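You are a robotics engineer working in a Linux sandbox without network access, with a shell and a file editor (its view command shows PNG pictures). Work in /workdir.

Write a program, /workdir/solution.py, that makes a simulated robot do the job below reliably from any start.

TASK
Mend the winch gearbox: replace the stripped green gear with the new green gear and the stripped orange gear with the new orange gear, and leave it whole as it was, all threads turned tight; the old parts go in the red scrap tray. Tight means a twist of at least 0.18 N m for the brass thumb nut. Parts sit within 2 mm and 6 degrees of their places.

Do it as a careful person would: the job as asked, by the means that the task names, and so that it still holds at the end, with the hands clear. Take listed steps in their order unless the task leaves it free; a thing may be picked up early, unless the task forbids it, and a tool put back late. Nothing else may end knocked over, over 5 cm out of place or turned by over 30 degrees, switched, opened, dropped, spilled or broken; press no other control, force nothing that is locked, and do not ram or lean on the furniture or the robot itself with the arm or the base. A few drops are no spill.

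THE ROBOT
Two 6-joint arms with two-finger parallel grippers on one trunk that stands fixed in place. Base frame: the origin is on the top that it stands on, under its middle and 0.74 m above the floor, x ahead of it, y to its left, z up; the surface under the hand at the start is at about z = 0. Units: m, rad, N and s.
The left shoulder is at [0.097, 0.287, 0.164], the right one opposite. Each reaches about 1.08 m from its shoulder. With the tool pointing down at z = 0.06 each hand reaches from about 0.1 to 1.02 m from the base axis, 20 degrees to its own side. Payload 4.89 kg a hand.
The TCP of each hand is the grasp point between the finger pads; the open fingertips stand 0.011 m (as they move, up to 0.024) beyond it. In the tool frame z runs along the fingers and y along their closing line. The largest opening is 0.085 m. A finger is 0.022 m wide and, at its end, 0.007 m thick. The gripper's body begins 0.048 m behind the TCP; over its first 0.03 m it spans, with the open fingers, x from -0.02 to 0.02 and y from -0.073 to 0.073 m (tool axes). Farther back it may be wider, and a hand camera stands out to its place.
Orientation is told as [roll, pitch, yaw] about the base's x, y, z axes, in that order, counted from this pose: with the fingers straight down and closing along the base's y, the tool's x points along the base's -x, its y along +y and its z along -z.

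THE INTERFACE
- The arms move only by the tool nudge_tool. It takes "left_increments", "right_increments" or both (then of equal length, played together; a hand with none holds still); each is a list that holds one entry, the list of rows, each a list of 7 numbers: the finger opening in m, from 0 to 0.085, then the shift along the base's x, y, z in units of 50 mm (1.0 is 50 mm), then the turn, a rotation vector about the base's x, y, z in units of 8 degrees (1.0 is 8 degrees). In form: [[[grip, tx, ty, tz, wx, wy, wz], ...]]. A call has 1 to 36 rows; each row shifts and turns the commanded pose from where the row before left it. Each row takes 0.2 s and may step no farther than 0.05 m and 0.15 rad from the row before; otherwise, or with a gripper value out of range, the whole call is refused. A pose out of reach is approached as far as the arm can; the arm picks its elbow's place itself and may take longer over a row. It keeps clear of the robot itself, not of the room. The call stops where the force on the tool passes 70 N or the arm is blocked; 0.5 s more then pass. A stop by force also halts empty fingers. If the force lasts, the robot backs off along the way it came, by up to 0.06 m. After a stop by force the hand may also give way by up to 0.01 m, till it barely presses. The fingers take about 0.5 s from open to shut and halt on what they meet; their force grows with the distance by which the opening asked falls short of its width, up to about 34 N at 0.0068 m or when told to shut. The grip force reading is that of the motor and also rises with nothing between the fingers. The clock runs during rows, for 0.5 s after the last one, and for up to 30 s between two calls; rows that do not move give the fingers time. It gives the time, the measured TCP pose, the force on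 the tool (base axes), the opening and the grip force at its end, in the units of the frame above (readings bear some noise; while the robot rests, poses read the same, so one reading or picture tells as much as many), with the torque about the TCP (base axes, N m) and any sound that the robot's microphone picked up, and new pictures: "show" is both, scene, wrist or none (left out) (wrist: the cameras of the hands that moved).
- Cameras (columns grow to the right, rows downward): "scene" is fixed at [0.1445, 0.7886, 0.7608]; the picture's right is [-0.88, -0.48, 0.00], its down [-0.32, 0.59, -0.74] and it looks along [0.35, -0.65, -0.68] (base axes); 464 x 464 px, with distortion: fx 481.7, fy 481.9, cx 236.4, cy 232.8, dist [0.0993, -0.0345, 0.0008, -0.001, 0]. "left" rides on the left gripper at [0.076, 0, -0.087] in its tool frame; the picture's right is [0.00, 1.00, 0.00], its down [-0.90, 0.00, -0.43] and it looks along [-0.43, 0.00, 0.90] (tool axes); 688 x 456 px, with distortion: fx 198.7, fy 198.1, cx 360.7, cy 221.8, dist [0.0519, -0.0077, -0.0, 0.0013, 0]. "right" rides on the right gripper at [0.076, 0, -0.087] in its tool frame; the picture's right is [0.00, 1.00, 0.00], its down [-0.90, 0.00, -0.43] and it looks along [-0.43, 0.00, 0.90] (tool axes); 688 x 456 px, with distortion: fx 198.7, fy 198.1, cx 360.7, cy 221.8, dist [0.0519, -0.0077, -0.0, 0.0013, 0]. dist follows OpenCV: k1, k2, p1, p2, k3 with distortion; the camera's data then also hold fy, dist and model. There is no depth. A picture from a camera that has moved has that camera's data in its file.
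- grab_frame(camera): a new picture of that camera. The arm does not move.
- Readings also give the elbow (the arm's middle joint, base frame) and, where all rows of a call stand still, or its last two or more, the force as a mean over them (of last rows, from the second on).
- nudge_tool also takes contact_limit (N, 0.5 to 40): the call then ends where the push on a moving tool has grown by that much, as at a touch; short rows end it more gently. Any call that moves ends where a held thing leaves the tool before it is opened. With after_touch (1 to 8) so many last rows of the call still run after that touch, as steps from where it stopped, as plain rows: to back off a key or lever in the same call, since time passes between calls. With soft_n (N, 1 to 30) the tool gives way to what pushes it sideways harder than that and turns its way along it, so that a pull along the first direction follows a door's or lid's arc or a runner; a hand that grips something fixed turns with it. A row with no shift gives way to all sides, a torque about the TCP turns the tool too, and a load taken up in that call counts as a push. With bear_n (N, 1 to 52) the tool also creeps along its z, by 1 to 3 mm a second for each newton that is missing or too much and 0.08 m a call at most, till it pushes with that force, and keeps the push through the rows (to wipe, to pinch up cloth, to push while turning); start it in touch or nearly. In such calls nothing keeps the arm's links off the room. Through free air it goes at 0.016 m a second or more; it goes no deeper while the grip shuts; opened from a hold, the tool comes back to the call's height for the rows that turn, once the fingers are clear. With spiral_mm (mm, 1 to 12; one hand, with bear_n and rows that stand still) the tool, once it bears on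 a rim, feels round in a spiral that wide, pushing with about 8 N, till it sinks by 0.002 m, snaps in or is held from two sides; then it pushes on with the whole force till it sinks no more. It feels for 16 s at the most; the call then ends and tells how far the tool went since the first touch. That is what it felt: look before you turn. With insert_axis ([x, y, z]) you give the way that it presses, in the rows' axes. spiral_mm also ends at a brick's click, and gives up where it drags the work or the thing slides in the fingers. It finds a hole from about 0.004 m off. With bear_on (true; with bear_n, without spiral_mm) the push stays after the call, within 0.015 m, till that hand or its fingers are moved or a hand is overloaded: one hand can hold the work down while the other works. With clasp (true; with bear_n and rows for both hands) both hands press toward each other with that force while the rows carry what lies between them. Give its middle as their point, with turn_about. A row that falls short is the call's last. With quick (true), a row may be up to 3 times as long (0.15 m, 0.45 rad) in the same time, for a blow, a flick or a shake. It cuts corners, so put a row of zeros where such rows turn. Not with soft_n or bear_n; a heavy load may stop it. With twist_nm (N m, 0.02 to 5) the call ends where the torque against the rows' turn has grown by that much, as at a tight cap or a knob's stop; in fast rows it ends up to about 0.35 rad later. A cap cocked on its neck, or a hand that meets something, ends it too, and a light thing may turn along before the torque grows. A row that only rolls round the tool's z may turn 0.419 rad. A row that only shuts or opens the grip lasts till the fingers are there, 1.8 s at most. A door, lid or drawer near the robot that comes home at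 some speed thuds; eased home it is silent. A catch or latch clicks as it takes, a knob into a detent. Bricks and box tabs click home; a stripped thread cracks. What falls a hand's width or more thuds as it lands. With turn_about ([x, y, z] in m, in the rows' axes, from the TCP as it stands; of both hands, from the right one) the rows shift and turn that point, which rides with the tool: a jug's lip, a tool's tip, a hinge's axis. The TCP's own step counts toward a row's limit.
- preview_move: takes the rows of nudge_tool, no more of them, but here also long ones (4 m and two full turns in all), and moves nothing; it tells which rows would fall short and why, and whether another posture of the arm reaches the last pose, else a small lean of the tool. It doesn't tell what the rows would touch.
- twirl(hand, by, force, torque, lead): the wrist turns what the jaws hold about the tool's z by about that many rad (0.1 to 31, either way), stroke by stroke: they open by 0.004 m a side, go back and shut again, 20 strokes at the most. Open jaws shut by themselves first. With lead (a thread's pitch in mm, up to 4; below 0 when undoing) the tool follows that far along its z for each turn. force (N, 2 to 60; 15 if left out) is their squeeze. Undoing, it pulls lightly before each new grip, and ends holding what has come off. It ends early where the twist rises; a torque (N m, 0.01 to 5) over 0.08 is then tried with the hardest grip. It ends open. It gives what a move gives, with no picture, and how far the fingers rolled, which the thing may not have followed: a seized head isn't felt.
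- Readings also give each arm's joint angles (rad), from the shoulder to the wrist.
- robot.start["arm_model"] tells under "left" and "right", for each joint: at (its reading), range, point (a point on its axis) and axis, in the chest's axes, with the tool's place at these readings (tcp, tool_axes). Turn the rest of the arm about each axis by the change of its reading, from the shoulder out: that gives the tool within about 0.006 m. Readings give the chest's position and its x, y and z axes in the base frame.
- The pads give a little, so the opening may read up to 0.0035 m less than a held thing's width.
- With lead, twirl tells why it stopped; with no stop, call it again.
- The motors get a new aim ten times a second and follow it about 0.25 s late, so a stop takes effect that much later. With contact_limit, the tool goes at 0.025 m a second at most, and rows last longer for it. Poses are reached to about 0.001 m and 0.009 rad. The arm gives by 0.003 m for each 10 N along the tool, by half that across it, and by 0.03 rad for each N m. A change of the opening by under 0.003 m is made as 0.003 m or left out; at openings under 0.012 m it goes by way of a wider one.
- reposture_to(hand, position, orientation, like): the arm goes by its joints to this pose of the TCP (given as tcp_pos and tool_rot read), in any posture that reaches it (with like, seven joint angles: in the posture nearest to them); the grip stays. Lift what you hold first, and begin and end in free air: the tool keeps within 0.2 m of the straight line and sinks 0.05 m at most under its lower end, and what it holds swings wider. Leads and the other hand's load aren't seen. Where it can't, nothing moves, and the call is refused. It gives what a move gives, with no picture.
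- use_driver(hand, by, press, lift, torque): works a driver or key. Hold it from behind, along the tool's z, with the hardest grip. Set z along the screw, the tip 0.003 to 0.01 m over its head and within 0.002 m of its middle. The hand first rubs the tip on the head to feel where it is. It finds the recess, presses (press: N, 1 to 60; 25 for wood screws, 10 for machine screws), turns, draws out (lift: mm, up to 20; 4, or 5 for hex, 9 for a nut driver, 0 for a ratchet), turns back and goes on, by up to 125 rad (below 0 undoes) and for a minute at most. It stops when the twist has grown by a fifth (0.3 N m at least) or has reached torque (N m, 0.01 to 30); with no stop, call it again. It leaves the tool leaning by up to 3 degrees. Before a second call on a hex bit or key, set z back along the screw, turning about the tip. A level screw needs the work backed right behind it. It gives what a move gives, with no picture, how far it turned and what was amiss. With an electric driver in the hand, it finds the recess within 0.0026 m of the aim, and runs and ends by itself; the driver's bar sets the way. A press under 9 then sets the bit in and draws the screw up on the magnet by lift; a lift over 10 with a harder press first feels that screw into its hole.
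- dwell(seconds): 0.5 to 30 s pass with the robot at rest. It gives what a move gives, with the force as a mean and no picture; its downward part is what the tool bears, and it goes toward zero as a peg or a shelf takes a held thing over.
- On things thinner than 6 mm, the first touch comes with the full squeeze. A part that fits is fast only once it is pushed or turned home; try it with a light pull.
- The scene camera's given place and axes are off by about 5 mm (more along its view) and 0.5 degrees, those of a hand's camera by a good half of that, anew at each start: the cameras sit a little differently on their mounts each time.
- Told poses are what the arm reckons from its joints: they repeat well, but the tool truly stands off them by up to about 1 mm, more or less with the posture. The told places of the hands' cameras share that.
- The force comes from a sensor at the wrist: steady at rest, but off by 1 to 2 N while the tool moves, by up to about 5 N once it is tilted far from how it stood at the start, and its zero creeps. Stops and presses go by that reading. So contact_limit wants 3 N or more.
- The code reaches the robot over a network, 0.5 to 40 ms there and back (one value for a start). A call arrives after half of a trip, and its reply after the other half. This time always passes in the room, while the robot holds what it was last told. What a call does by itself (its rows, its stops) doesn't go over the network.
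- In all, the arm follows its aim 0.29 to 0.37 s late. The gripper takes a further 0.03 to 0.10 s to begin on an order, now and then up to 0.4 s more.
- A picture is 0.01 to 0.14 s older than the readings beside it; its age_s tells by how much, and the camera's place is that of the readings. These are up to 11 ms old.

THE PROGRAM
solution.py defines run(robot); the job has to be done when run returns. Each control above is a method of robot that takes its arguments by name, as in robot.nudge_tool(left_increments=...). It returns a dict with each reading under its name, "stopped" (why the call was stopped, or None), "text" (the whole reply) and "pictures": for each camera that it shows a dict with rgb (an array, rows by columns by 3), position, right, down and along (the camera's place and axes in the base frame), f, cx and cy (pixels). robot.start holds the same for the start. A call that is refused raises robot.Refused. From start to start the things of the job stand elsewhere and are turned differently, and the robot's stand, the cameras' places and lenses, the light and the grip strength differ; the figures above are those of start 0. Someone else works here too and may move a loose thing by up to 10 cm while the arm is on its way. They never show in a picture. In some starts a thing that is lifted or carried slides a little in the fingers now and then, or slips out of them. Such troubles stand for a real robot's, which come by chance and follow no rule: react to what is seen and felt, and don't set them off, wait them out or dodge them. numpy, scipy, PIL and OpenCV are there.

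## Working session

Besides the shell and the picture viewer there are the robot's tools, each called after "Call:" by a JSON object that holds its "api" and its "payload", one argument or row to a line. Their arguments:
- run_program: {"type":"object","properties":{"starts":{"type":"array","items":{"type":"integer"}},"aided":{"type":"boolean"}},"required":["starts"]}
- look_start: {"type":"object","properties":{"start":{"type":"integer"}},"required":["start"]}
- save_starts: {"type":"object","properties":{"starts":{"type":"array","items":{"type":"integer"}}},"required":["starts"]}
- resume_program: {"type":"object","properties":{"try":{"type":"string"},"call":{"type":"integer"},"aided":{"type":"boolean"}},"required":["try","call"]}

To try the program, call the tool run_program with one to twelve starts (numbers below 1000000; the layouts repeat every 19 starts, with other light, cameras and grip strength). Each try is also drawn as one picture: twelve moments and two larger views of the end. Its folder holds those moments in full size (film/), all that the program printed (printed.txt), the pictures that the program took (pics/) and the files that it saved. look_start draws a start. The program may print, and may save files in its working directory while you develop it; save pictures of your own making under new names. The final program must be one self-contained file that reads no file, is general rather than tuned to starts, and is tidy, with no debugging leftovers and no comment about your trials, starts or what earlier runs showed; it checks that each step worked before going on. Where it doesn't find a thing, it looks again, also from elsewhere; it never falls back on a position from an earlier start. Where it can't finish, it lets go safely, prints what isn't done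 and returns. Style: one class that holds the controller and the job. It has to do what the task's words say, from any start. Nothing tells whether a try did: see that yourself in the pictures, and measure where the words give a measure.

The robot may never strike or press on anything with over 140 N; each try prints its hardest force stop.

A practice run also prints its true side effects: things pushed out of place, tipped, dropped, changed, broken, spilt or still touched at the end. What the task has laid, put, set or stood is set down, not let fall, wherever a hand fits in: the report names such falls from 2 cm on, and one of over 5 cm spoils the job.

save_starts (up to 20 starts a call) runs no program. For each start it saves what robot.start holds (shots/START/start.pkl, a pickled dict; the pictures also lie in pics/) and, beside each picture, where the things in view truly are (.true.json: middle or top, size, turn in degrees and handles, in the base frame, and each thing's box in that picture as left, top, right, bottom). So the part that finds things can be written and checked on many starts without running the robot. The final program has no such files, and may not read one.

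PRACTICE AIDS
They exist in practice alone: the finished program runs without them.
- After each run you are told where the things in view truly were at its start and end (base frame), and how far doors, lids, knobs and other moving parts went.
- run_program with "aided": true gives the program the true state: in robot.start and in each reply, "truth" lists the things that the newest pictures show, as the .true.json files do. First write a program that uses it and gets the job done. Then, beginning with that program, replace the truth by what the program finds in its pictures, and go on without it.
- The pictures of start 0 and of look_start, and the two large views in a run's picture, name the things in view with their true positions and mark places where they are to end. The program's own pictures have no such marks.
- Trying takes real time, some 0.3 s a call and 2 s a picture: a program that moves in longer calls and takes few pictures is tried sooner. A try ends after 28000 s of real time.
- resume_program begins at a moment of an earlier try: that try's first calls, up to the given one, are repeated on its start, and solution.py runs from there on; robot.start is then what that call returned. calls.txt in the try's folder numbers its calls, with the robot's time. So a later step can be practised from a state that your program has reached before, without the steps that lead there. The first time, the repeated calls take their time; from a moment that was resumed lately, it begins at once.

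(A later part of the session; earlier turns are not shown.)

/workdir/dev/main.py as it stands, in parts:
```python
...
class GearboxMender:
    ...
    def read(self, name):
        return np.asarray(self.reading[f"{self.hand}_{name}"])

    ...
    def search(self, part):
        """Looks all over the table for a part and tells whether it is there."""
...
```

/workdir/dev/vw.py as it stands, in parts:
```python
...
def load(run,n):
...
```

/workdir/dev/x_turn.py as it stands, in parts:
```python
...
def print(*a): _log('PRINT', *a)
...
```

View /tmp/m.png

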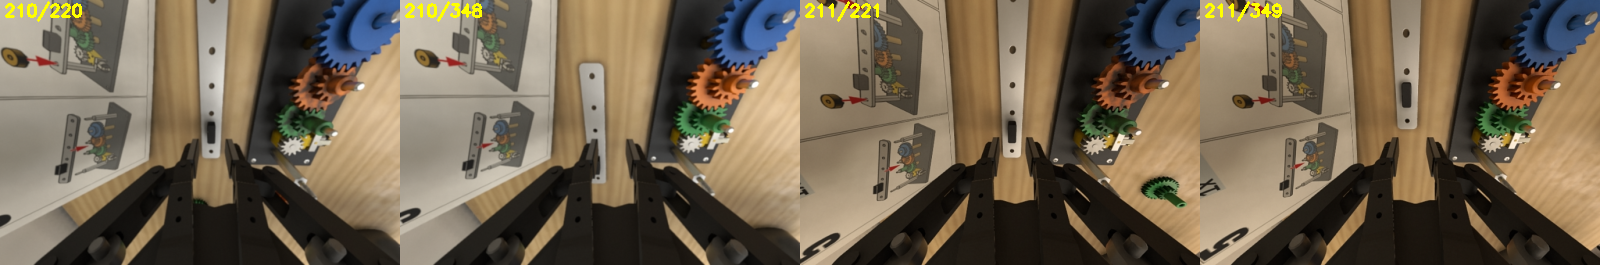

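Call:
{"api": "run_program", "payload": {
  "starts": [212,213,214,215,216,217,218,219,220,221,222,223]
}}

```text
start 212: the program ran to its end; ended at 1066 s after 575 calls; force stops 0; side effects: none; picture: runs/035_start212/film.png
truly, at the start (base frame, m): bearing bar middle [0.28, -0.066, 0.076], turned -90.0 degrees; blue gear middle [0.28, -0.115, 0.057], turned -90.0 degrees; brass thumb nut middle [0.28, 0.024, 0.078], turned -90.0 degrees; brass thumb nut middle [0.28, -0.155, 0.078], turned -90.0 degrees; stripped green gear middle [0.282, -0.042, 0.048], turned -90.0 degrees; stripped orange gear middle [0.282, -0.078, 0.053], turned -90.0 degrees; red scrap tray inside top [0.26, -0.35, 0.004], turned -90.0 degrees; gearbox leaflet middle [0.456, -0.085, 0.133], turned -91.0 degrees
truly, at the end (base frame, m): bearing bar middle [0.28, -0.066, 0.076], turned -90.0 degrees; green gear middle [0.28, -0.042, 0.048], turned -177.0 degrees; orange gear middle [0.28, -0.078, 0.053], turned -154.0 degrees; blue gear middle [0.28, -0.115, 0.057], turned 0.0 degrees; brass thumb nut middle [0.28, 0.024, 0.078], turned 119.0 degrees; brass thumb nut middle [0.28, -0.155, 0.078], turned 120.0 degrees; stripped green gear middle [0.285, -0.358, 0.021], turned -90.0 degrees; stripped orange gear middle [0.24, -0.306, 0.017], turned -90.0 degrees; red scrap tray inside top [0.26, -0.35, 0.004], turned -90.0 degrees; gearbox leaflet middle [0.456, -0.085, 0.133], turned -91.0 degrees
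Trying again: the fingers did not get hold of the blue gear.
Tightened the first nut to 0.27 N m.
Tightened the second nut to 0.32 N m.
The gearbox is mended.

start 213: the program ran to its end; ended at 913 s after 501 calls; force stops 0; side effects: none; picture: runs/035_start213/film.png
truly, at the start (base frame, m): bearing bar middle [0.28, 0.034, 0.076], turned -90.0 degrees; green gear middle [0.116, 0.068, 0.017], turned -127.0 degrees; orange gear middle [0.369, 0.349, 0.013], turned -59.0 degrees; blue gear middle [0.28, -0.015, 0.057], turned -90.0 degrees; brass thumb nut middle [0.28, 0.124, 0.078], turned -90.0 degrees; brass thumb nut middle [0.28, -0.055, 0.078], turned -90.0 degrees; stripped green gear middle [0.282, 0.058, 0.048], turned -90.0 degrees; stripped orange gear middle [0.282, 0.022, 0.053], turned -90.0 degrees; red scrap tray inside top [0.26, -0.25, 0.004], turned -90.0 degrees; gearbox leaflet middle [0.479, 0.025, 0.133], turned -78.0 degrees; red scrap tray middle [0.26, -0.25, 0.015], turned -90.0 degrees
truly, at the end (base frame, m): bearing bar middle [0.28, 0.034, 0.076], turned -90.0 degrees; green gear middle [0.28, 0.058, 0.048], turned -60.0 degrees; orange gear middle [0.28, 0.022, 0.053], turned -44.0 degrees; blue gear middle [0.28, -0.014, 0.057], turned -85.0 degrees; brass thumb nut middle [0.28, 0.124, 0.078], turned 122.0 degrees; brass thumb nut middle [0.28, -0.055, 0.078], turned 124.0 degrees; stripped green gear middle [0.286, -0.258, 0.021], turned -90.0 degrees; stripped orange gear middle [0.241, -0.206, 0.017], turned -90.0 degrees; red scrap tray inside top [0.26, -0.25, 0.004], turned -90.0 degrees; gearbox leaflet middle [0.479, 0.025, 0.133], turned -78.0 degrees
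Tightened the first nut to 0.26 N m.
Tightened the second nut to 0.26 N m.
The gearbox is mended.

start 214: the program ran to its end; ended at 963 s after 565 calls; force stops 0; side effects: none; picture: runs/035_start214/film.png
truly, at the start (base frame, m): bearing bar middle [0.33, -0.015, 0.076], turned -90.0 degrees; green gear middle [0.443, 0.024, 0.017], turned 53.0 degrees; orange gear middle [0.374, 0.192, 0.013], turned 92.0 degrees; blue gear middle [0.33, -0.064, 0.057], turned -90.0 degrees; brass thumb nut middle [0.33, 0.074, 0.078], turned -90.0 degrees; brass thumb nut middle [0.33, -0.105, 0.078], turned -90.0 degrees; stripped green gear middle [0.332, 0.008, 0.048], turned -90.0 degrees; stripped orange gear middle [0.332, -0.028, 0.053], turned -90.0 degrees; red scrap tray inside top [0.31, -0.3, 0.004], turned -90.0 degrees; gearbox leaflet middle [0.603, 0.027, 0.133], turned -87.0 degrees
truly, at the end (base frame, m): bearing bar middle [0.33, -0.016, 0.076], turned -90.0 degrees; green gear middle [0.33, 0.009, 0.048], turned 48.0 degrees; orange gear middle [0.33, -0.028, 0.053], turned 93.0 degrees; blue gear middle [0.33, -0.065, 0.057], turned -90.0 degrees; brass thumb nut middle [0.33, 0.074, 0.078], turned 120.0 degrees; brass thumb nut middle [0.33, -0.105, 0.078], turned 118.0 degrees; stripped green gear middle [0.335, -0.308, 0.021], turned -90.0 degrees; stripped orange gear middle [0.291, -0.256, 0.017], turned -90.0 degrees; red scrap tray inside top [0.31, -0.3, 0.004], turned -90.0 degrees; gearbox leaflet middle [0.603, 0.027, 0.133], turned -87.0 degrees
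Trying again: the bearing bar slipped out of the fingers.
Trying again: the fingers did not get hold of the new green gear.
Tightened the first nut to 0.25 N m.
Tightened the second nut to 0.27 N m.
The gearbox is mended.

start 215: the program ran to its end; ended at 977 s after 541 calls; force stops 0; side effects: none; picture: runs/035_start215/film.png
truly, at the start (base frame, m): bearing bar middle [0.33, 0.034, 0.076], turned -90.0 degrees; green gear middle [0.223, 0.291, 0.017], turned -71.0 degrees; orange gear middle [0.367, 0.198, 0.013], turned 150.0 degrees; blue gear middle [0.33, -0.015, 0.057], turned -90.0 degrees; brass thumb nut middle [0.33, 0.124, 0.078], turned -90.0 degrees; brass thumb nut middle [0.33, -0.055, 0.078], turned -90.0 degrees; stripped green gear middle [0.332, 0.058, 0.048], turned -90.0 degrees; stripped orange gear middle [0.332, 0.022, 0.053], turned -90.0 degrees; red scrap tray inside top [0.31, -0.25, 0.004], turned -90.0 degrees; gearbox leaflet middle [0.586, -0.004, 0.133], turned -86.0 degrees; red scrap tray middle [0.31, -0.25, 0.015], turned -90.0 degrees
truly, at the end (base frame, m): bearing bar middle [0.33, 0.034, 0.076], turned -90.0 degrees; green gear middle [0.331, 0.058, 0.048], turned -72.0 degrees; orange gear middle [0.33, 0.022, 0.053], turned 154.0 degrees; blue gear middle [0.33, -0.015, 0.057], turned -90.0 degrees; brass thumb nut middle [0.33, 0.124, 0.078], turned 121.0 degrees; brass thumb nut middle [0.33, -0.055, 0.078], turned 115.0 degrees; stripped green gear middle [0.335, -0.249, 0.021], turned -90.0 degrees; stripped orange gear middle [0.29, -0.207, 0.017], turned -90.0 degrees; red scrap tray inside top [0.31, -0.25, 0.004], turned -90.0 degrees; gearbox leaflet middle [0.586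, -0.004, 0.133], turned -86.0 degrees
Tightened the first nut to 0.26 N m.
Tightened the second nut to 0.26 N m.
The gearbox is mended.

start 216: the program ran to its end; ended at 908 s after 501 calls; force stops 0; side effects: none; picture: runs/035_start216/film.png
truly, at the start (base frame, m): bearing bar middle [0.28, 0.034, 0.076], turned -90.0 degrees; green gear middle [0.294, 0.224, 0.017], turned 175.0 degrees; orange gear middle [0.486, 0.289, 0.013], turned 23.0 degrees; blue gear middle [0.28, -0.015, 0.057], turned -90.0 degrees; brass thumb nut middle [0.28, 0.124, 0.078], turned -90.0 degrees; brass thumb nut middle [0.28, -0.055, 0.078], turned -90.0 degrees; stripped green gear middle [0.282, 0.058, 0.048], turned -90.0 degrees; stripped orange gear middle [0.282, 0.022, 0.053], turned -90.0 degrees; red scrap tray inside top [0.26, -0.25, 0.004], turned -90.0 degrees; gearbox leaflet middle [0.51, -0.038, 0.133], turned -86.0 degrees
truly, at the end (base frame, m): bearing bar middle [0.28, 0.034, 0.076], turned -90.0 degrees; green gear middle [0.28, 0.058, 0.048], turned -177.0 degrees; orange gear middle [0.28, 0.022, 0.053], turned 26.0 degrees; blue gear middle [0.28, -0.015, 0.057], turned -90.0 degrees; brass thumb nut middle [0.28, 0.124, 0.078], turned 117.0 degrees; brass thumb nut middle [0.28, -0.055, 0.078], turned 127.0 degrees; stripped green gear middle [0.286, -0.259, 0.021], turned -90.0 degrees; stripped orange gear middle [0.241, -0.206, 0.017], turned -90.0 degrees; red scrap tray inside top [0.26, -0.25, 0.004], turned -90.0 degrees; gearbox leaflet middle [0.51, -0.038, 0.133], turned -86.0 degrees
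Tightened the first nut to 0.28 N m.
Tightened the second nut to 0.30 N m.
The gearbox is mended.

start 217: the program ran to its end; ended at 926 s after 529 calls; force stops 0; side effects: none; picture: runs/035_start217/film.png
truly, at the start (base frame, m): bearing bar middle [0.33, 0.084, 0.076], turned -90.0 degrees; green gear middle [0.431, 0.147, 0.017], turned 80.0 degrees; orange gear middle [0.157, 0.048, 0.013], turned 43.0 degrees; blue gear middle [0.33, 0.035, 0.057], turned -90.0 degrees; brass thumb nut middle [0.33, 0.174, 0.078], turned -90.0 degrees; brass thumb nut middle [0.33, -0.005, 0.078], turned -90.0 degrees; stripped green gear middle [0.332, 0.108, 0.048], turned -90.0 degrees; stripped orange gear middle [0.332, 0.072, 0.053], turned -90.0 degrees; gearbox leaflet middle [0.596, 0.187, 0.133], turned -93.0 degrees; red scrap tray middle [0.31, -0.2, 0.015], turned -90.0 degrees
truly, at the end (base frame, m): bearing bar middle [0.331, 0.084, 0.076], turned -90.0 degrees; green gear middle [0.33, 0.108, 0.048], turned 90.0 degrees; orange gear middle [0.33, 0.072, 0.053], turned 43.0 degrees; blue gear middle [0.33, 0.036, 0.057], turned -83.0 degrees; brass thumb nut middle [0.33, 0.174, 0.078], turned 123.0 degrees; brass thumb nut middle [0.33, -0.005, 0.078], turned 133.0 degrees; stripped green gear middle [0.332, -0.208, 0.021], turned -90.0 degrees; stripped orange gear middle [0.291, -0.158, 0.017], turned -89.0 degrees; red scrap tray inside top [0.31, -0.2, 0.004], turned -90.0 degrees
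Trying again: the stripped orange gear slipped out of the fingers.
Tightened the first nut to 0.30 N m.
Tightened the second nut to 0.28 N m.
The gearbox is mended.

start 218: the program ran to its end; ended at 946 s after 540 calls; force stops 0; side effects: none; picture: runs/035_start218/film.png
truly, at the start (base frame, m): bearing bar middle [0.28, -0.065, 0.076], turned -90.0 degrees; green gear middle [0.365, -0.115, 0.017], turned 47.0 degrees; orange gear middle [0.332, 0.192, 0.013], turned -130.0 degrees; blue gear middle [0.28, -0.114, 0.057], turned -90.0 degrees; brass thumb nut middle [0.28, 0.024, 0.078], turned -90.0 degrees; brass thumb nut middle [0.28, -0.155, 0.078], turned -90.0 degrees; stripped green gear middle [0.282, -0.042, 0.048], turned -90.0 degrees; stripped orange gear middle [0.282, -0.078, 0.053], turned -90.0 degrees; red scrap tray inside top [0.26, -0.35, 0.004], turned -90.0 degrees; gearbox leaflet middle [0.556, -0.009, 0.133], turned -88.0 degrees; red scrap tray middle [0.26, -0.35, 0.015], turned -90.0 degrees
truly, at the end (base frame, m): bearing bar middle [0.28, -0.066, 0.076], turned -90.0 degrees; green gear middle [0.28, -0.041, 0.048], turned 46.0 degrees; orange gear middle [0.28, -0.078, 0.053], turned -126.0 degrees; blue gear middle [0.28, -0.115, 0.057], turned -90.0 degrees; brass thumb nut middle [0.28, 0.024, 0.078], turned 116.0 degrees; brass thumb nut middle [0.28, -0.155, 0.078], turned 141.0 degrees; stripped green gear middle [0.285, -0.351, 0.021], turned -90.0 degrees; stripped orange gear middle [0.241, -0.307, 0.017], turned -90.0 degrees; red scrap tray inside top [0.26, -0.35, 0.004], turned -90.0 degrees; gearbox leaflet middle [0.556, -0.009, 0.133], turned -88.0 degrees
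Tightened the first nut to 0.28 N m.
Trying again: the fingers did not get hold of the second nut.
Tightened the second nut to 0.29 N m.
The gearbox is mended.

start 219: the program ran to its end; ended at 1067 s after 649 calls; force stops 0; side effects: none; picture: runs/035_start219/film.png
truly, at the start (base frame, m): bearing bar middle [0.28, -0.115, 0.076], turned -90.0 degrees; green gear middle [0.135, -0.065, 0.017], turned 67.0 degrees; orange gear middle [0.377, -0.145, 0.013], turned 45.0 degrees; blue gear middle [0.28, -0.164, 0.057], turned -90.0 degrees; brass thumb nut middle [0.28, -0.026, 0.078], turned -90.0 degrees; brass thumb nut middle [0.28, -0.205, 0.078], turned -90.0 degrees; stripped green gear middle [0.282, -0.092, 0.048], turned -90.0 degrees; stripped orange gear middle [0.282, -0.128, 0.053], turned -90.0 degrees; red scrap tray inside top [0.26, -0.4, 0.004], turned -90.0 degrees; gearbox leaflet middle [0.561, -0.133, 0.133], turned -91.0 degrees; red scrap tray middle [0.26, -0.4, 0.015], turned -90.0 degrees
truly, at the end (base frame, m): bearing bar middle [0.281, -0.116, 0.076], turned -90.0 degrees; green gear middle [0.28, -0.091, 0.048], turned -133.0 degrees; orange gear middle [0.28, -0.128, 0.053], turned 52.0 degrees; blue gear middle [0.28, -0.165, 0.057], turned -90.0 degrees; brass thumb nut middle [0.28, -0.026, 0.078], turned -64.0 degrees; brass thumb nut middle [0.28, -0.205, 0.078], turned 116.0 degrees; stripped green gear middle [0.284, -0.401, 0.021], turned -90.0 degrees; stripped orange gear middle [0.241, -0.358, 0.017], turned -90.0 degrees; red scrap tray inside top [0.26, -0.4, 0.004], turned -90.0 degrees; gearbox leaflet middle [0.561, -0.133, 0.133], turned -91.0 degrees
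Trying again: the first nut slipped out of the fingers.
Trying again: the new green gear does not stand where it was expected.
Trying again: the new green gear slipped out of the fingers.
Trying again: the new orange gear slipped out of the fingers.
Tightened the first nut to 0.28 N m.
Tightened the second nut to 0.28 N m.
The gearbox is mended.

start 220: the program ran to its end; ended at 956 s after 527 calls; force stops 0; side effects: none; picture: runs/035_start220/film.png
truly, at the start (base frame, m): bearing bar middle [0.33, -0.015, 0.076], turned -90.0 degrees; orange gear middle [0.383, 0.286, 0.013], turned 3.0 degrees; blue gear middle [0.33, -0.064, 0.057], turned -90.0 degrees; brass thumb nut middle [0.33, 0.074, 0.078], turned -90.0 degrees; brass thumb nut middle [0.33, -0.105, 0.078], turned -90.0 degrees; stripped green gear middle [0.332, 0.008, 0.048], turned -90.0 degrees; stripped orange gear middle [0.332, -0.028, 0.053], turned -90.0 degrees; red scrap tray inside top [0.31, -0.3, 0.004], turned -90.0 degrees; gearbox leaflet middle [0.575, 0.085, 0.133], turned -84.0 degrees
truly, at the end (base frame, m): bearing bar middle [0.33, -0.016, 0.076], turned -90.0 degrees; green gear middle [0.33, 0.009, 0.048], turned -90.0 degrees; orange gear middle [0.33, -0.028, 0.053], turned 1.0 degrees; blue gear middle [0.33, -0.064, 0.057], turned -90.0 degrees; brass thumb nut middle [0.33, 0.074, 0.078], turned 116.0 degrees; brass thumb nut middle [0.33, -0.105, 0.078], turned 118.0 degrees; stripped green gear middle [0.335, -0.3, 0.021], turned -90.0 degrees; stripped orange gear middle [0.29, -0.257, 0.017], turned -90.0 degrees; red scrap tray inside top [0.31, -0.3, 0.004], turned -90.0 degrees; gearbox leaflet middle [0.575, 0.085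, 0.133], turned -84.0 degrees
Trying again: the first nut does not stand where it was expected.
Tightened the first nut to 0.25 N m.
Tightened the second nut to 0.26 N m.
The gearbox is mended.

start 221: the program ran to its end; ended at 849 s after 495 calls; force stops 0; side effects: none; picture: runs/035_start221/film.png
truly, at the start (base frame, m): bearing bar middle [0.33, -0.066, 0.076], turned -90.0 degrees; green gear middle [0.395, 0.108, 0.017], turned -56.0 degrees; orange gear middle [0.197, 0.096, 0.013], turned 167.0 degrees; blue gear middle [0.33, -0.115, 0.057], turned -90.0 degrees; brass thumb nut middle [0.33, 0.024, 0.078], turned -90.0 degrees; brass thumb nut middle [0.33, -0.155, 0.078], turned -90.0 degrees; stripped green gear middle [0.332, -0.042, 0.048], turned -90.0 degrees; stripped orange gear middle [0.332, -0.078, 0.053], turned -90.0 degrees; red scrap tray inside top [0.31, -0.35, 0.004], turned -90.0 degrees; gearbox leaflet middle [0.579, 0.043, 0.133], turned -91.0 degrees; red scrap tray middle [0.31, -0.35, 0.015], turned -90.0 degrees; maze wall middle [0.482, -0.741, 0.018], turned -90.0 degrees
truly, at the end (base frame, m): bearing bar middle [0.33, -0.066, 0.076], turned -90.0 degrees; green gear middle [0.33, -0.042, 0.048], turned -43.0 degrees; orange gear middle [0.33, -0.078, 0.053], turned 174.0 degrees; blue gear middle [0.33, -0.115, 0.057], turned -90.0 degrees; brass thumb nut middle [0.33, 0.024, 0.078], turned 122.0 degrees; brass thumb nut middle [0.33, -0.155, 0.078], turned 129.0 degrees; stripped green gear middle [0.335, -0.349, 0.021], turned -90.0 degrees; stripped orange gear middle [0.291, -0.306, 0.017], turned -90.0 degrees; red scrap tray inside top [0.31, -0.35, 0.004], turned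 -90.0 degrees; gearbox leaflet middle [0.579, 0.043, 0.133], turned -91.0 degrees
Tightened the first nut to 0.25 N m.
Tightened the second nut to 0.31 N m.
The gearbox is mended.

start 222: the program ran to its end; ended at 1126 s after 610 calls; force stops 0; side effects: none; picture: runs/035_start222/film.png
truly, at the start (base frame, m): bearing bar middle [0.28, 0.034, 0.076], turned -90.0 degrees; green gear middle [0.381, 0.21, 0.017], turned 120.0 degrees; blue gear middle [0.28, -0.015, 0.057], turned -90.0 degrees; brass thumb nut middle [0.28, 0.124, 0.078], turned -90.0 degrees; brass thumb nut middle [0.28, -0.055, 0.078], turned -90.0 degrees; stripped green gear middle [0.282, 0.058, 0.048], turned -90.0 degrees; stripped orange gear middle [0.282, 0.022, 0.053], turned -90.0 degrees; red scrap tray inside top [0.26, -0.25, 0.004], turned -90.0 degrees; gearbox leaflet middle [0.55, -0.03, 0.133], turned -92.0 degrees; red scrap tray middle [0.26, -0.25, 0.015], turned -90.0 degrees
truly, at the end (base frame, m): bearing bar middle [0.28, 0.034, 0.076], turned -90.0 degrees; green gear middle [0.28, 0.058, 0.048], turned 137.0 degrees; orange gear middle [0.28, 0.022, 0.053], turned 139.0 degrees; blue gear middle [0.28, -0.015, 0.057], turned -86.0 degrees; brass thumb nut middle [0.28, 0.124, 0.078], turned 126.0 degrees; brass thumb nut middle [0.28, -0.055, 0.078], turned 127.0 degrees; stripped green gear middle [0.285, -0.25, 0.021], turned -91.0 degrees; stripped orange gear middle [0.24, -0.206, 0.017], turned -90.0 degrees; red scrap tray inside top [0.26, -0.25, 0.004], turned -90.0 degrees; gearbox leaflet middle [0.55, -0.03, 0.133], turned -92.0 degrees
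Trying again: the new orange gear does not stand where it was expected.
Tightened the first nut to 0.27 N m.
Tightened the second nut to 0.34 N m.
The gearbox is mended.

start 223: the program ran to its end; ended at 897 s after 496 calls; force stops 0; side effects: none; picture: runs/035_start223/film.png
truly, at the start (base frame, m): bearing bar middle [0.28, -0.065, 0.076], turned -90.0 degrees; green gear middle [0.342, 0.121, 0.017], turned 162.0 degrees; orange gear middle [0.384, 0.007, 0.013], turned 55.0 degrees; blue gear middle [0.28, -0.114, 0.057], turned -90.0 degrees; brass thumb nut middle [0.28, 0.024, 0.078], turned -90.0 degrees; brass thumb nut middle [0.28, -0.155, 0.078], turned -90.0 degrees; stripped green gear middle [0.282, -0.042, 0.048], turned -90.0 degrees; stripped orange gear middle [0.282, -0.078, 0.053], turned -90.0 degrees; red scrap tray inside top [0.26, -0.35, 0.004], turned -90.0 degrees; gearbox leaflet middle [0.555, -0.062, 0.133], turned -93.0 degrees; red scrap tray middle [0.26, -0.35, 0.015], turned -90.0 degrees
truly, at the end (base frame, m): bearing bar middle [0.279, -0.066, 0.076], turned -90.0 degrees; green gear middle [0.28, -0.041, 0.048], turned 165.0 degrees; orange gear middle [0.28, -0.078, 0.053], turned 53.0 degrees; blue gear middle [0.28, -0.115, 0.057], turned -89.0 degrees; brass thumb nut middle [0.28, 0.024, 0.078], turned 130.0 degrees; brass thumb nut middle [0.28, -0.155, 0.078], turned 123.0 degrees; stripped green gear middle [0.285, -0.349, 0.021], turned -90.0 degrees; stripped orange gear middle [0.241, -0.306, 0.017], turned -90.0 degrees; red scrap tray inside top [0.26, -0.35, 0.004], turned -90.0 degrees; gearbox leaflet middle [0.555, -0.062, 0.133], turned -93.0 degrees
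Tightened the first nut to 0.26 N m.
Tightened the second nut to 0.28 N m.
The gearbox is mended.
```

```bash
cd /workdir; python3 - <<'E'
import cv2,glob,numpy as np,json
r='035_start219'
print([(f[-12:-9],np.round(json.load(open(f[:-3]+'json'))['position'],2).tolist()) for f in sorted(glob.glob(f'runs/{r}/pics/*_left.png'))][6:])
E
cat runs/035_start219/printed.txt; ls runs/035_start219/film
```

```text
[('025', [0.28, 0.05, 0.22]), ('029', [0.28, 0.05, 0.22]), ('112', [0.28, 0.05, 0.2]), ('118', [0.28, 0.05, 0.24]), ('122', [0.25, 0.0, 0.51]), ('126', [0.32, 0.25, 0.19]), ('131', [0.15, 0.21, 0.19]), ('135', [0.12, 0.04, 0.19]), ('139', [0.33, 0.04, 0.19]), ('164', [0.37, 0.32, 0.19]), ('169', [0.16, 0.11, 0.19]), ('173', [0.37, 0.11, 0.19]), ('178', [0.27, 0.29, 0.16]), ('184', [0.27, 0.29, 0.13]), ('192', [0.27, 0.29, 0.15]), ('195', [0.28, -0.13, 0.22]), ('266', [0.28, -0.13, 0.2]), ('273', [0.35, -0.19, 0.15]), ('277', [0.28, -0.14, 0.22]), ('283', [0.28, -0.14, 0.21]), ('290', [0.36, -0.02, 0.16]), ('294', [0.28, -0.09, 0.21]), ('300', [0.28, -0.09, 0.2]), ('307', [0.16, -0.08, 0.16]), ('310', [0.28, -0.05, 0.21]), ('319', [0.24, -0.27, 0.18]), ('326', [0.25, -0.0, 0.51]), ('330', [0.28, -0.02, 0.2]), ('338', [0.28, -0.32, 0.18]), ('346', [0.25, 0.0, 0.51]), ('350', [0.21, -0.04, 0.18]), ('354', [0.28, -0.02, 0.24]), ('357', [0.25, 0.0, 0.51]), ('361', [0.23, 0.08, 0.31]), ('366', [0.17, -0.19, 0.19]), ('370', [0.1, -0.15, 0.17]), ('379', [0.28, -0.02, 0.24]), ('382', [0.25, 0.0, 0.51]), ('387', [0.23, 0.08, 0.31]), ('391', [0.17, -0.19, 0.19]), ('395', [0.1, -0.15, 0.17]), ('403', [0.28, -0.02, 0.21]), ('413', [0.28, -0.02, 0.2]), ('417', [0.37, -0.07, 0.17]), ('425', [0.28, -0.05, 0.24]), ('428', [0.25, 0.0, 0.51]), ('432', [0.48, -0.04, 0.19]), ('437', [0.24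, -0.01, 0.24]), ('441', [0.24, -0.27, 0.24]), ('453', [0.37, -0.07, 0.17]), ('460', [0.28, -0.05, 0.21]), ('472', [0.28, -0.05, 0.21]), ('476', [0.16, -0.08, 0.16]), ('483', [0.28, -0.09, 0.2]), ('490', [0.28, -0.09, 0.21]), ('494', [0.36, -0.02, 0.16]), ('502', [0.28, -0.14, 0.21]), ('509', [0.28, -0.14, 0.22]), ('513', [0.27, 0.29, 0.16]), ('520', [0.23, 0.03, 0.21]), ('584', [0.28, 0.05, 0.23]), ('605', [0.28, 0.05, 0.22]), ('609', [0.35, -0.19, 0.16]), ('616', [0.23, -0.15, 0.21]), ('679', [0.28, -0.13, 0.23]), ('700', [0.28, -0.13, 0.22]), ('703', [0.25, -0.0, 0.51]), ('706', [0.25, -0.0, 0.51])]
Trying again: the first nut slipped out of the fingers.
Trying again: the new green gear does not stand where it was expected.
Trying again: the new green gear slipped out of the fingers.
Trying again: the new orange gear slipped out of the fingers.
Tightened the first nut to 0.28 N m.
Tightened the second nut to 0.28 N m.
The gearbox is mended.
00_0s.png
01_46s.png
02_84s.png
03_123s.png
04_174s.png
05_242s.png
06_379s.png
07_524s.png
08_684s.png
09_802s.png
10_938s.png
11_1067s.png
```

```bash
cd /workdir; python3 - <<'E'
import cv2,numpy as np
def crop(n,cx=360,cy=235,R=60,S=300):
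    im=cv2.imread(f'runs/035_start219/pics/{n}_left.png')[cy-R:cy+R,cx-R:cx+R]; im=cv2.resize(im,(S,S),interpolation=cv2.INTER_CUBIC); cv2.putText(im,n,(4,16),0,0.55,(0,255,255),2); return im
a=np.hstack([crop(n) for n in ('029','112','178','184','192')]); b=np.hstack([crop(n) for n in ('513','520','605','616','700')])
cv2.imwrite('/tmp/m.png',np.vstack([a,b]))
E
```

```text
(no output)
```

View /tmp/m.png

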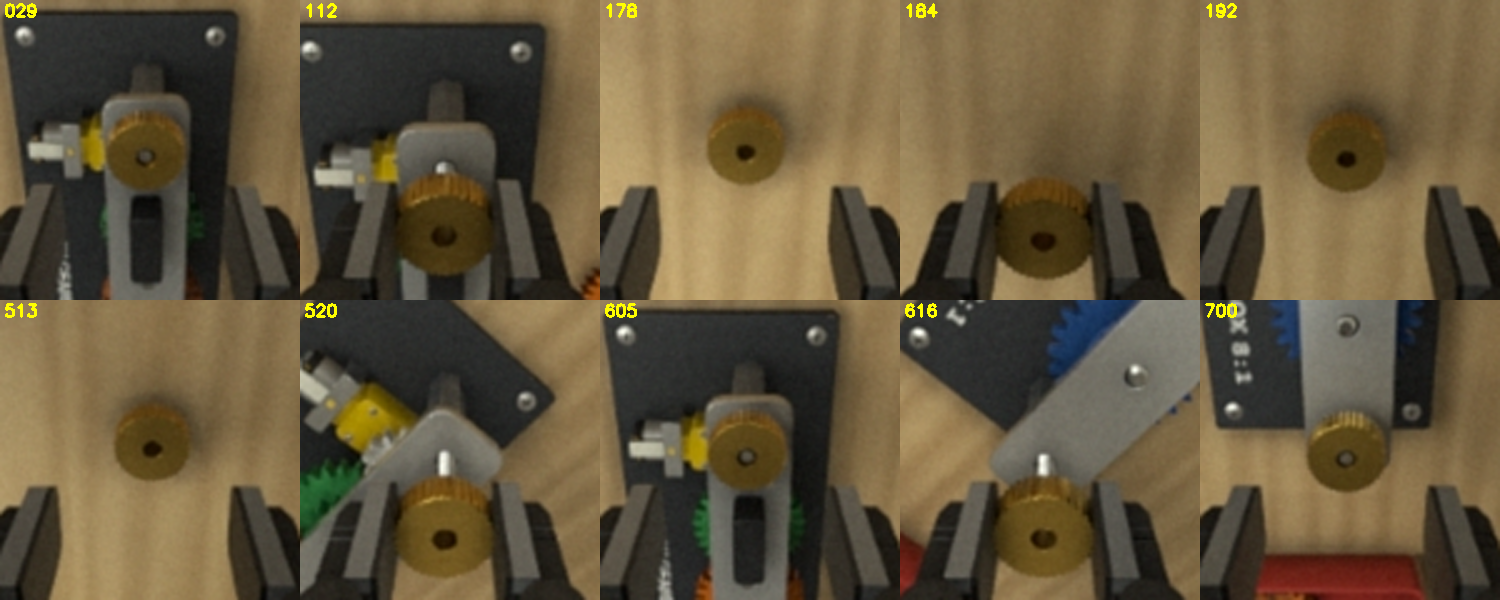

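```bash
cd /workdir; python3 - <<'E'
import glob,re
for f in sorted(glob.glob('runs/0[123]*/log.txt')):
    s=open(f).read()
    if int(f[5:8])<14 or '> tighten' not in s: continue
    out=[]
    for m in re.finditer(r'> tighten the (\w+) nut',s):
        t=re.search(r'T brass thumb nut (\[[^]]*\]) (\S+) (\S+) (\[[^]]*\])',s[m.end():])
        pre=re.findall(r'T brass thumb nut (\[[^]]*\]) (\S+) (\S+) (\[[^]]*\])',s[:m.start()])[-1]
        if t: out.append((m[1],pre[1],pre[3],'->',t[2],t[1][-6:-1],t[4]))
    odd=any(not 100<float(o[4])<140 for o in out); dist=re.findall(r"(\w+) nut slipped",s)
    if odd or dist: print(f[5:-8],sorted(set(dist)),out)
E
```

```text
014_start1 [] [('first', '-91.0', '[0.0, 0.015]', '->', '-68.0', '0.078', '[0.071, 0.086]'), ('second', '-74.0', '[0.071, 0.086]', '->', '-68.0', '0.078', '[0.071, 0.086]')]
014_start11 [] [('first', '0.0', '[0.0, 0.015]', '->', '41.0', '0.101', '[0.094, 0.109]'), ('second', '20.0', '[0.071, 0.086]', '->', '18.0', '0.078', '[0.071, 0.086]')]
014_start12 [] [('first', '-90.0', '[0.0, 0.015]', '->', '-166.0', '0.078', '[0.071, 0.086]'), ('second', '-70.0', '[0.071, 0.086]', '->', '-166.0', '0.078', '[0.071, 0.086]')]
014_start3 [] [('first', '0.0', '[0.0, 0.015]', '->', '-67.0', '0.078', '[0.071, 0.086]'), ('second', '21.0', '[0.071, 0.086]', '->', '-67.0', '0.078', '[0.071, 0.086]')]
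014_start4 [] [('first', '137.0', '[0.071, 0.086]', '->', '123.0', '0.078', '[0.071, 0.086]'), ('second', '21.0', '[0.071, 0.086]', '->', '19.0', '0.078', '[0.071, 0.086]')]
014_start5 [] [('first', '78.0', '[0.0, 0.015]', '->', '152.0', '0.078', '[0.071, 0.086]'), ('second', '108.0', '[0.071, 0.086]', '->', '152.0', '0.078', '[0.071, 0.086]')]
014_start7 [] [('first', '-177.0', '[0.0, 0.015]', '->', '99.0', '0.078', '[0.071, 0.086]'), ('second', '-157.0', '[0.071, 0.086]', '->', '99.0', '0.078', '[0.071, 0.086]')]
014_start9 [] [('first', '-85.0', '[0.0, 0.015]', '->', '-177.0', '0.078', '[0.071, 0.086]'), ('second', '-12.0', '[0.071, 0.086]', '->', '-177.0', '0.078', '[0.071, 0.086]')]
016_start10 [] [('first', '114.0', '[0.0, 0.015]', '->', '157.0', '0.102', '[0.094, 0.11]'), ('second', '140.0', '[0.071, 0.086]', '->', '135.0', '0.078', '[0.071, 0.086]')]
016_start20 [] [('first', '109.0', '[0.0, 0.015]', '->', '151.0', '0.102', '[0.094, 0.11]'), ('second', '141.0', '[0.071, 0.086]', '->', '128.0', '0.078', '[0.071, 0.086]')]
022_start137 ['first'] [('first', '106.0', '[0.0, 0.015]', '->', '103.0', '0.078', '[0.071, 0.086]'), ('second', '117.0', '[0.071, 0.086]', '->', '103.0', '0.078', '[0.071, 0.086]')]
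022_start140 [] [('first', '106.0', '[0.0, 0.015]', '->', '147.0', '0.102', '[0.094, 0.11]'), ('second', '136.0', '[0.071, 0.086]', '->', '125.0', '0.078', '[0.071, 0.086]')]
028_start147 ['first'] [('first', '111.0', '[0.071, 0.086]', '->', '110.0', '0.078', '[0.071, 0.086]'), ('second', '135.0', '[0.071, 0.086]', '->', '129.0', '0.078', '[0.071, 0.086]')]
032_start176 ['first'] [('first', '136.0', '[0.071, 0.086]', '->', '131.0', '0.078', '[0.071, 0.086]'), ('second', '126.0', '[0.071, 0.086]', '->', '121.0', '0.078', '[0.071, 0.086]')]
032_start178 [] [('first', '105.0', '[0.0, 0.015]', '->', '146.0', '0.101', '[0.094, 0.109]'), ('second', '129.0', '[0.071, 0.086]', '->', '127.0', '0.078', '[0.071, 0.086]')]
032_start179 [] [('first', '99.0', '[0.0, 0.015]', '->', '141.0', '0.101', '[0.094, 0.109]'), ('second', '114.0', '[0.071, 0.086]', '->', '113.0', '0.078', '[0.071, 0.086]')]
032_start181 [] [('first', '104.0', '[0.0, 0.015]', '->', '146.0', '0.101', '[0.093, 0.109]'), ('second', '121.0', '[0.071, 0.086]', '->', '120.0', '0.078', '[0.071, 0.086]')]
```

```bash
cd /workdir; python3 - <<'E'
import cv2,glob,numpy as np,json
rows=[]
for st in (212,214,218,220,222):
    fs=sorted(glob.glob(f'runs/035_start{st}/pics/*_left.png')); P=[np.array(json.load(open(f[:-3]+'json'))['position']) for f in fs]
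    # a search starts with a look at the pin (camera z about 0.23-0.25) followed by a lookout
    for i in range(8,len(fs)-3):
        if P[i+1][2]>0.45 and 0.225<P[i][2]<0.26 and P[i+2][2]<0.45 and P[i-1][2]<0.19:
            ims=[]
            for k in (i-1,i+1):
                im=cv2.imread(fs[k]); im=im[60:330,180:540]; im=im.copy(); cv2.putText(im,f'{st}/{fs[k][-12:-9]}',(4,16),0,0.55,(0,255,255),2); ims.append(im)
            rows.append(np.vstack(ims)); print(st,fs[i-1][-12:-9],P[i-1].round(3))
m=np.hstack(rows); s=min(1,1800/m.shape[1]); cv2.imwrite('/tmp/m.png',cv2.resize(m,None,fx=s,fy=s,interpolation=cv2.INTER_AREA))
E
```

```text
212 370 [ 0.161 -0.002  0.164]
214 319 [0.441 0.099 0.174]
218 462 [ 0.35  -0.146  0.159]
220 360 [0.33  0.218 0.159]
222 348 [0.161 0.213 0.174]
```

View /tmp/m.png

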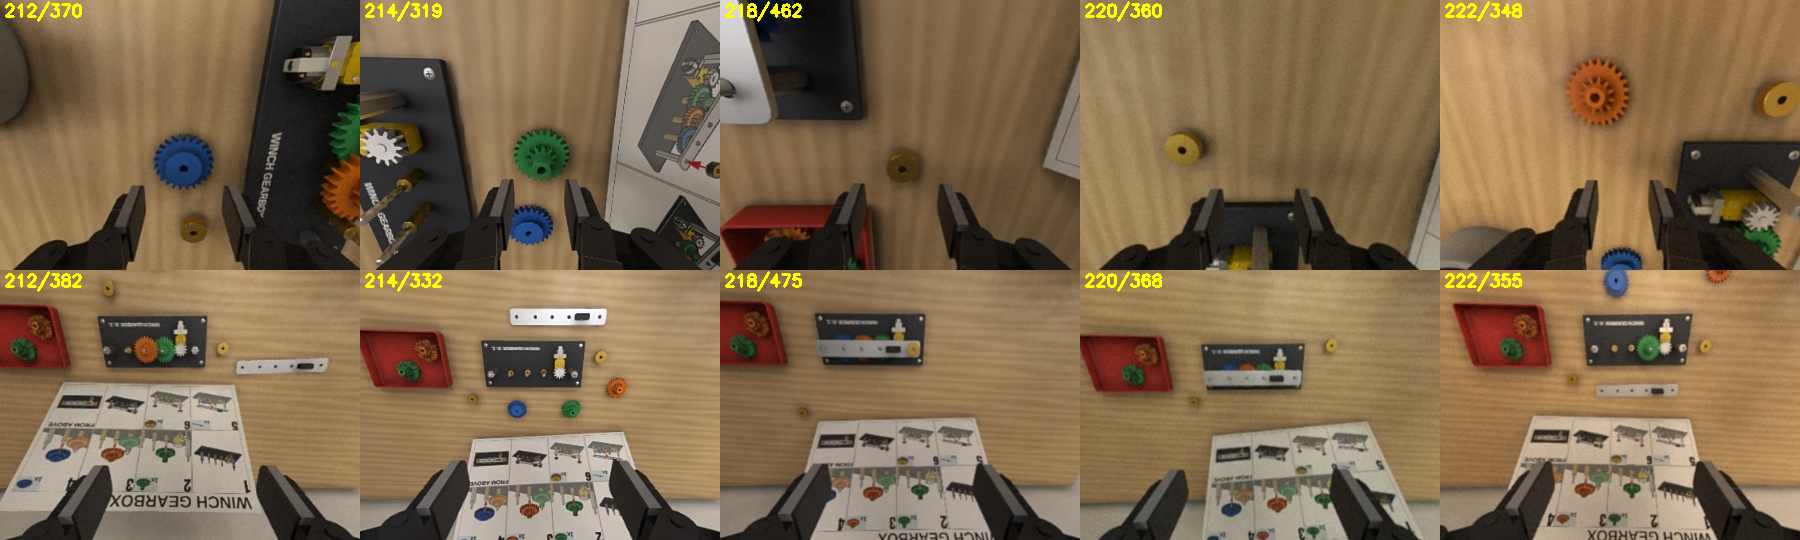

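```bash
cd /workdir; cmp solution.py runs/035_start223/solution.py && cmp solution.py runs/034_start200/solution.py && echo same; grep -n "^import\|^from\|^class\|^def run" solution.py; grep -nc "open(\|truth\|pickle\|imwrite\|np.load" solution.py; grep -n "#" solution.py; cat runs/03[45]*/printed.txt | grep -o "to 0\.[0-9]*" | sort | sed -n '1p;$p'; grep -l slipped runs/03[45]*/printed.txt | wc -l; cat runs/03[45]*/printed.txt | grep -c slipped; grep -l "get hold\|does not stand" runs/03[45]*/printed.txt | wc -l
```

```text
same
12:from contextlib import suppress
13:from copy import copy
14:from types import SimpleNamespace
16:import cv2
17:import numpy as np
18:from scipy.optimize import differential_evolution, least_squares
19:from scipy.spatial.transform import Rotation
224:class GearboxMender:
1221:def run(robot):
0
104:# The robot.
119:# Tints weigh red, green and blue so that a face comes out brighter than what lies around it.
128:# The ranges of log(red / green), log(blue / green) and, where it matters, log(green), counted from the table's colour.
139:# The gearbox and its parts.
168:# The scrap tray, and the leaflet that leans back from its origin, the middle of its lower edge.
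240:    # ---- Moving the working hand ----
321:    # ---- Keeping clear of things ----
383:    # ---- Seeing ----
617:    # ---- Finding things ----
800:    # ---- Handling parts ----
954:            # On its side a nut looks alike both ways round, so it is taken to point as it was laid.
1100:    # ---- Threads ----
1160:    # ---- The job ----
to 0.25
to 0.35
4
6
9
```

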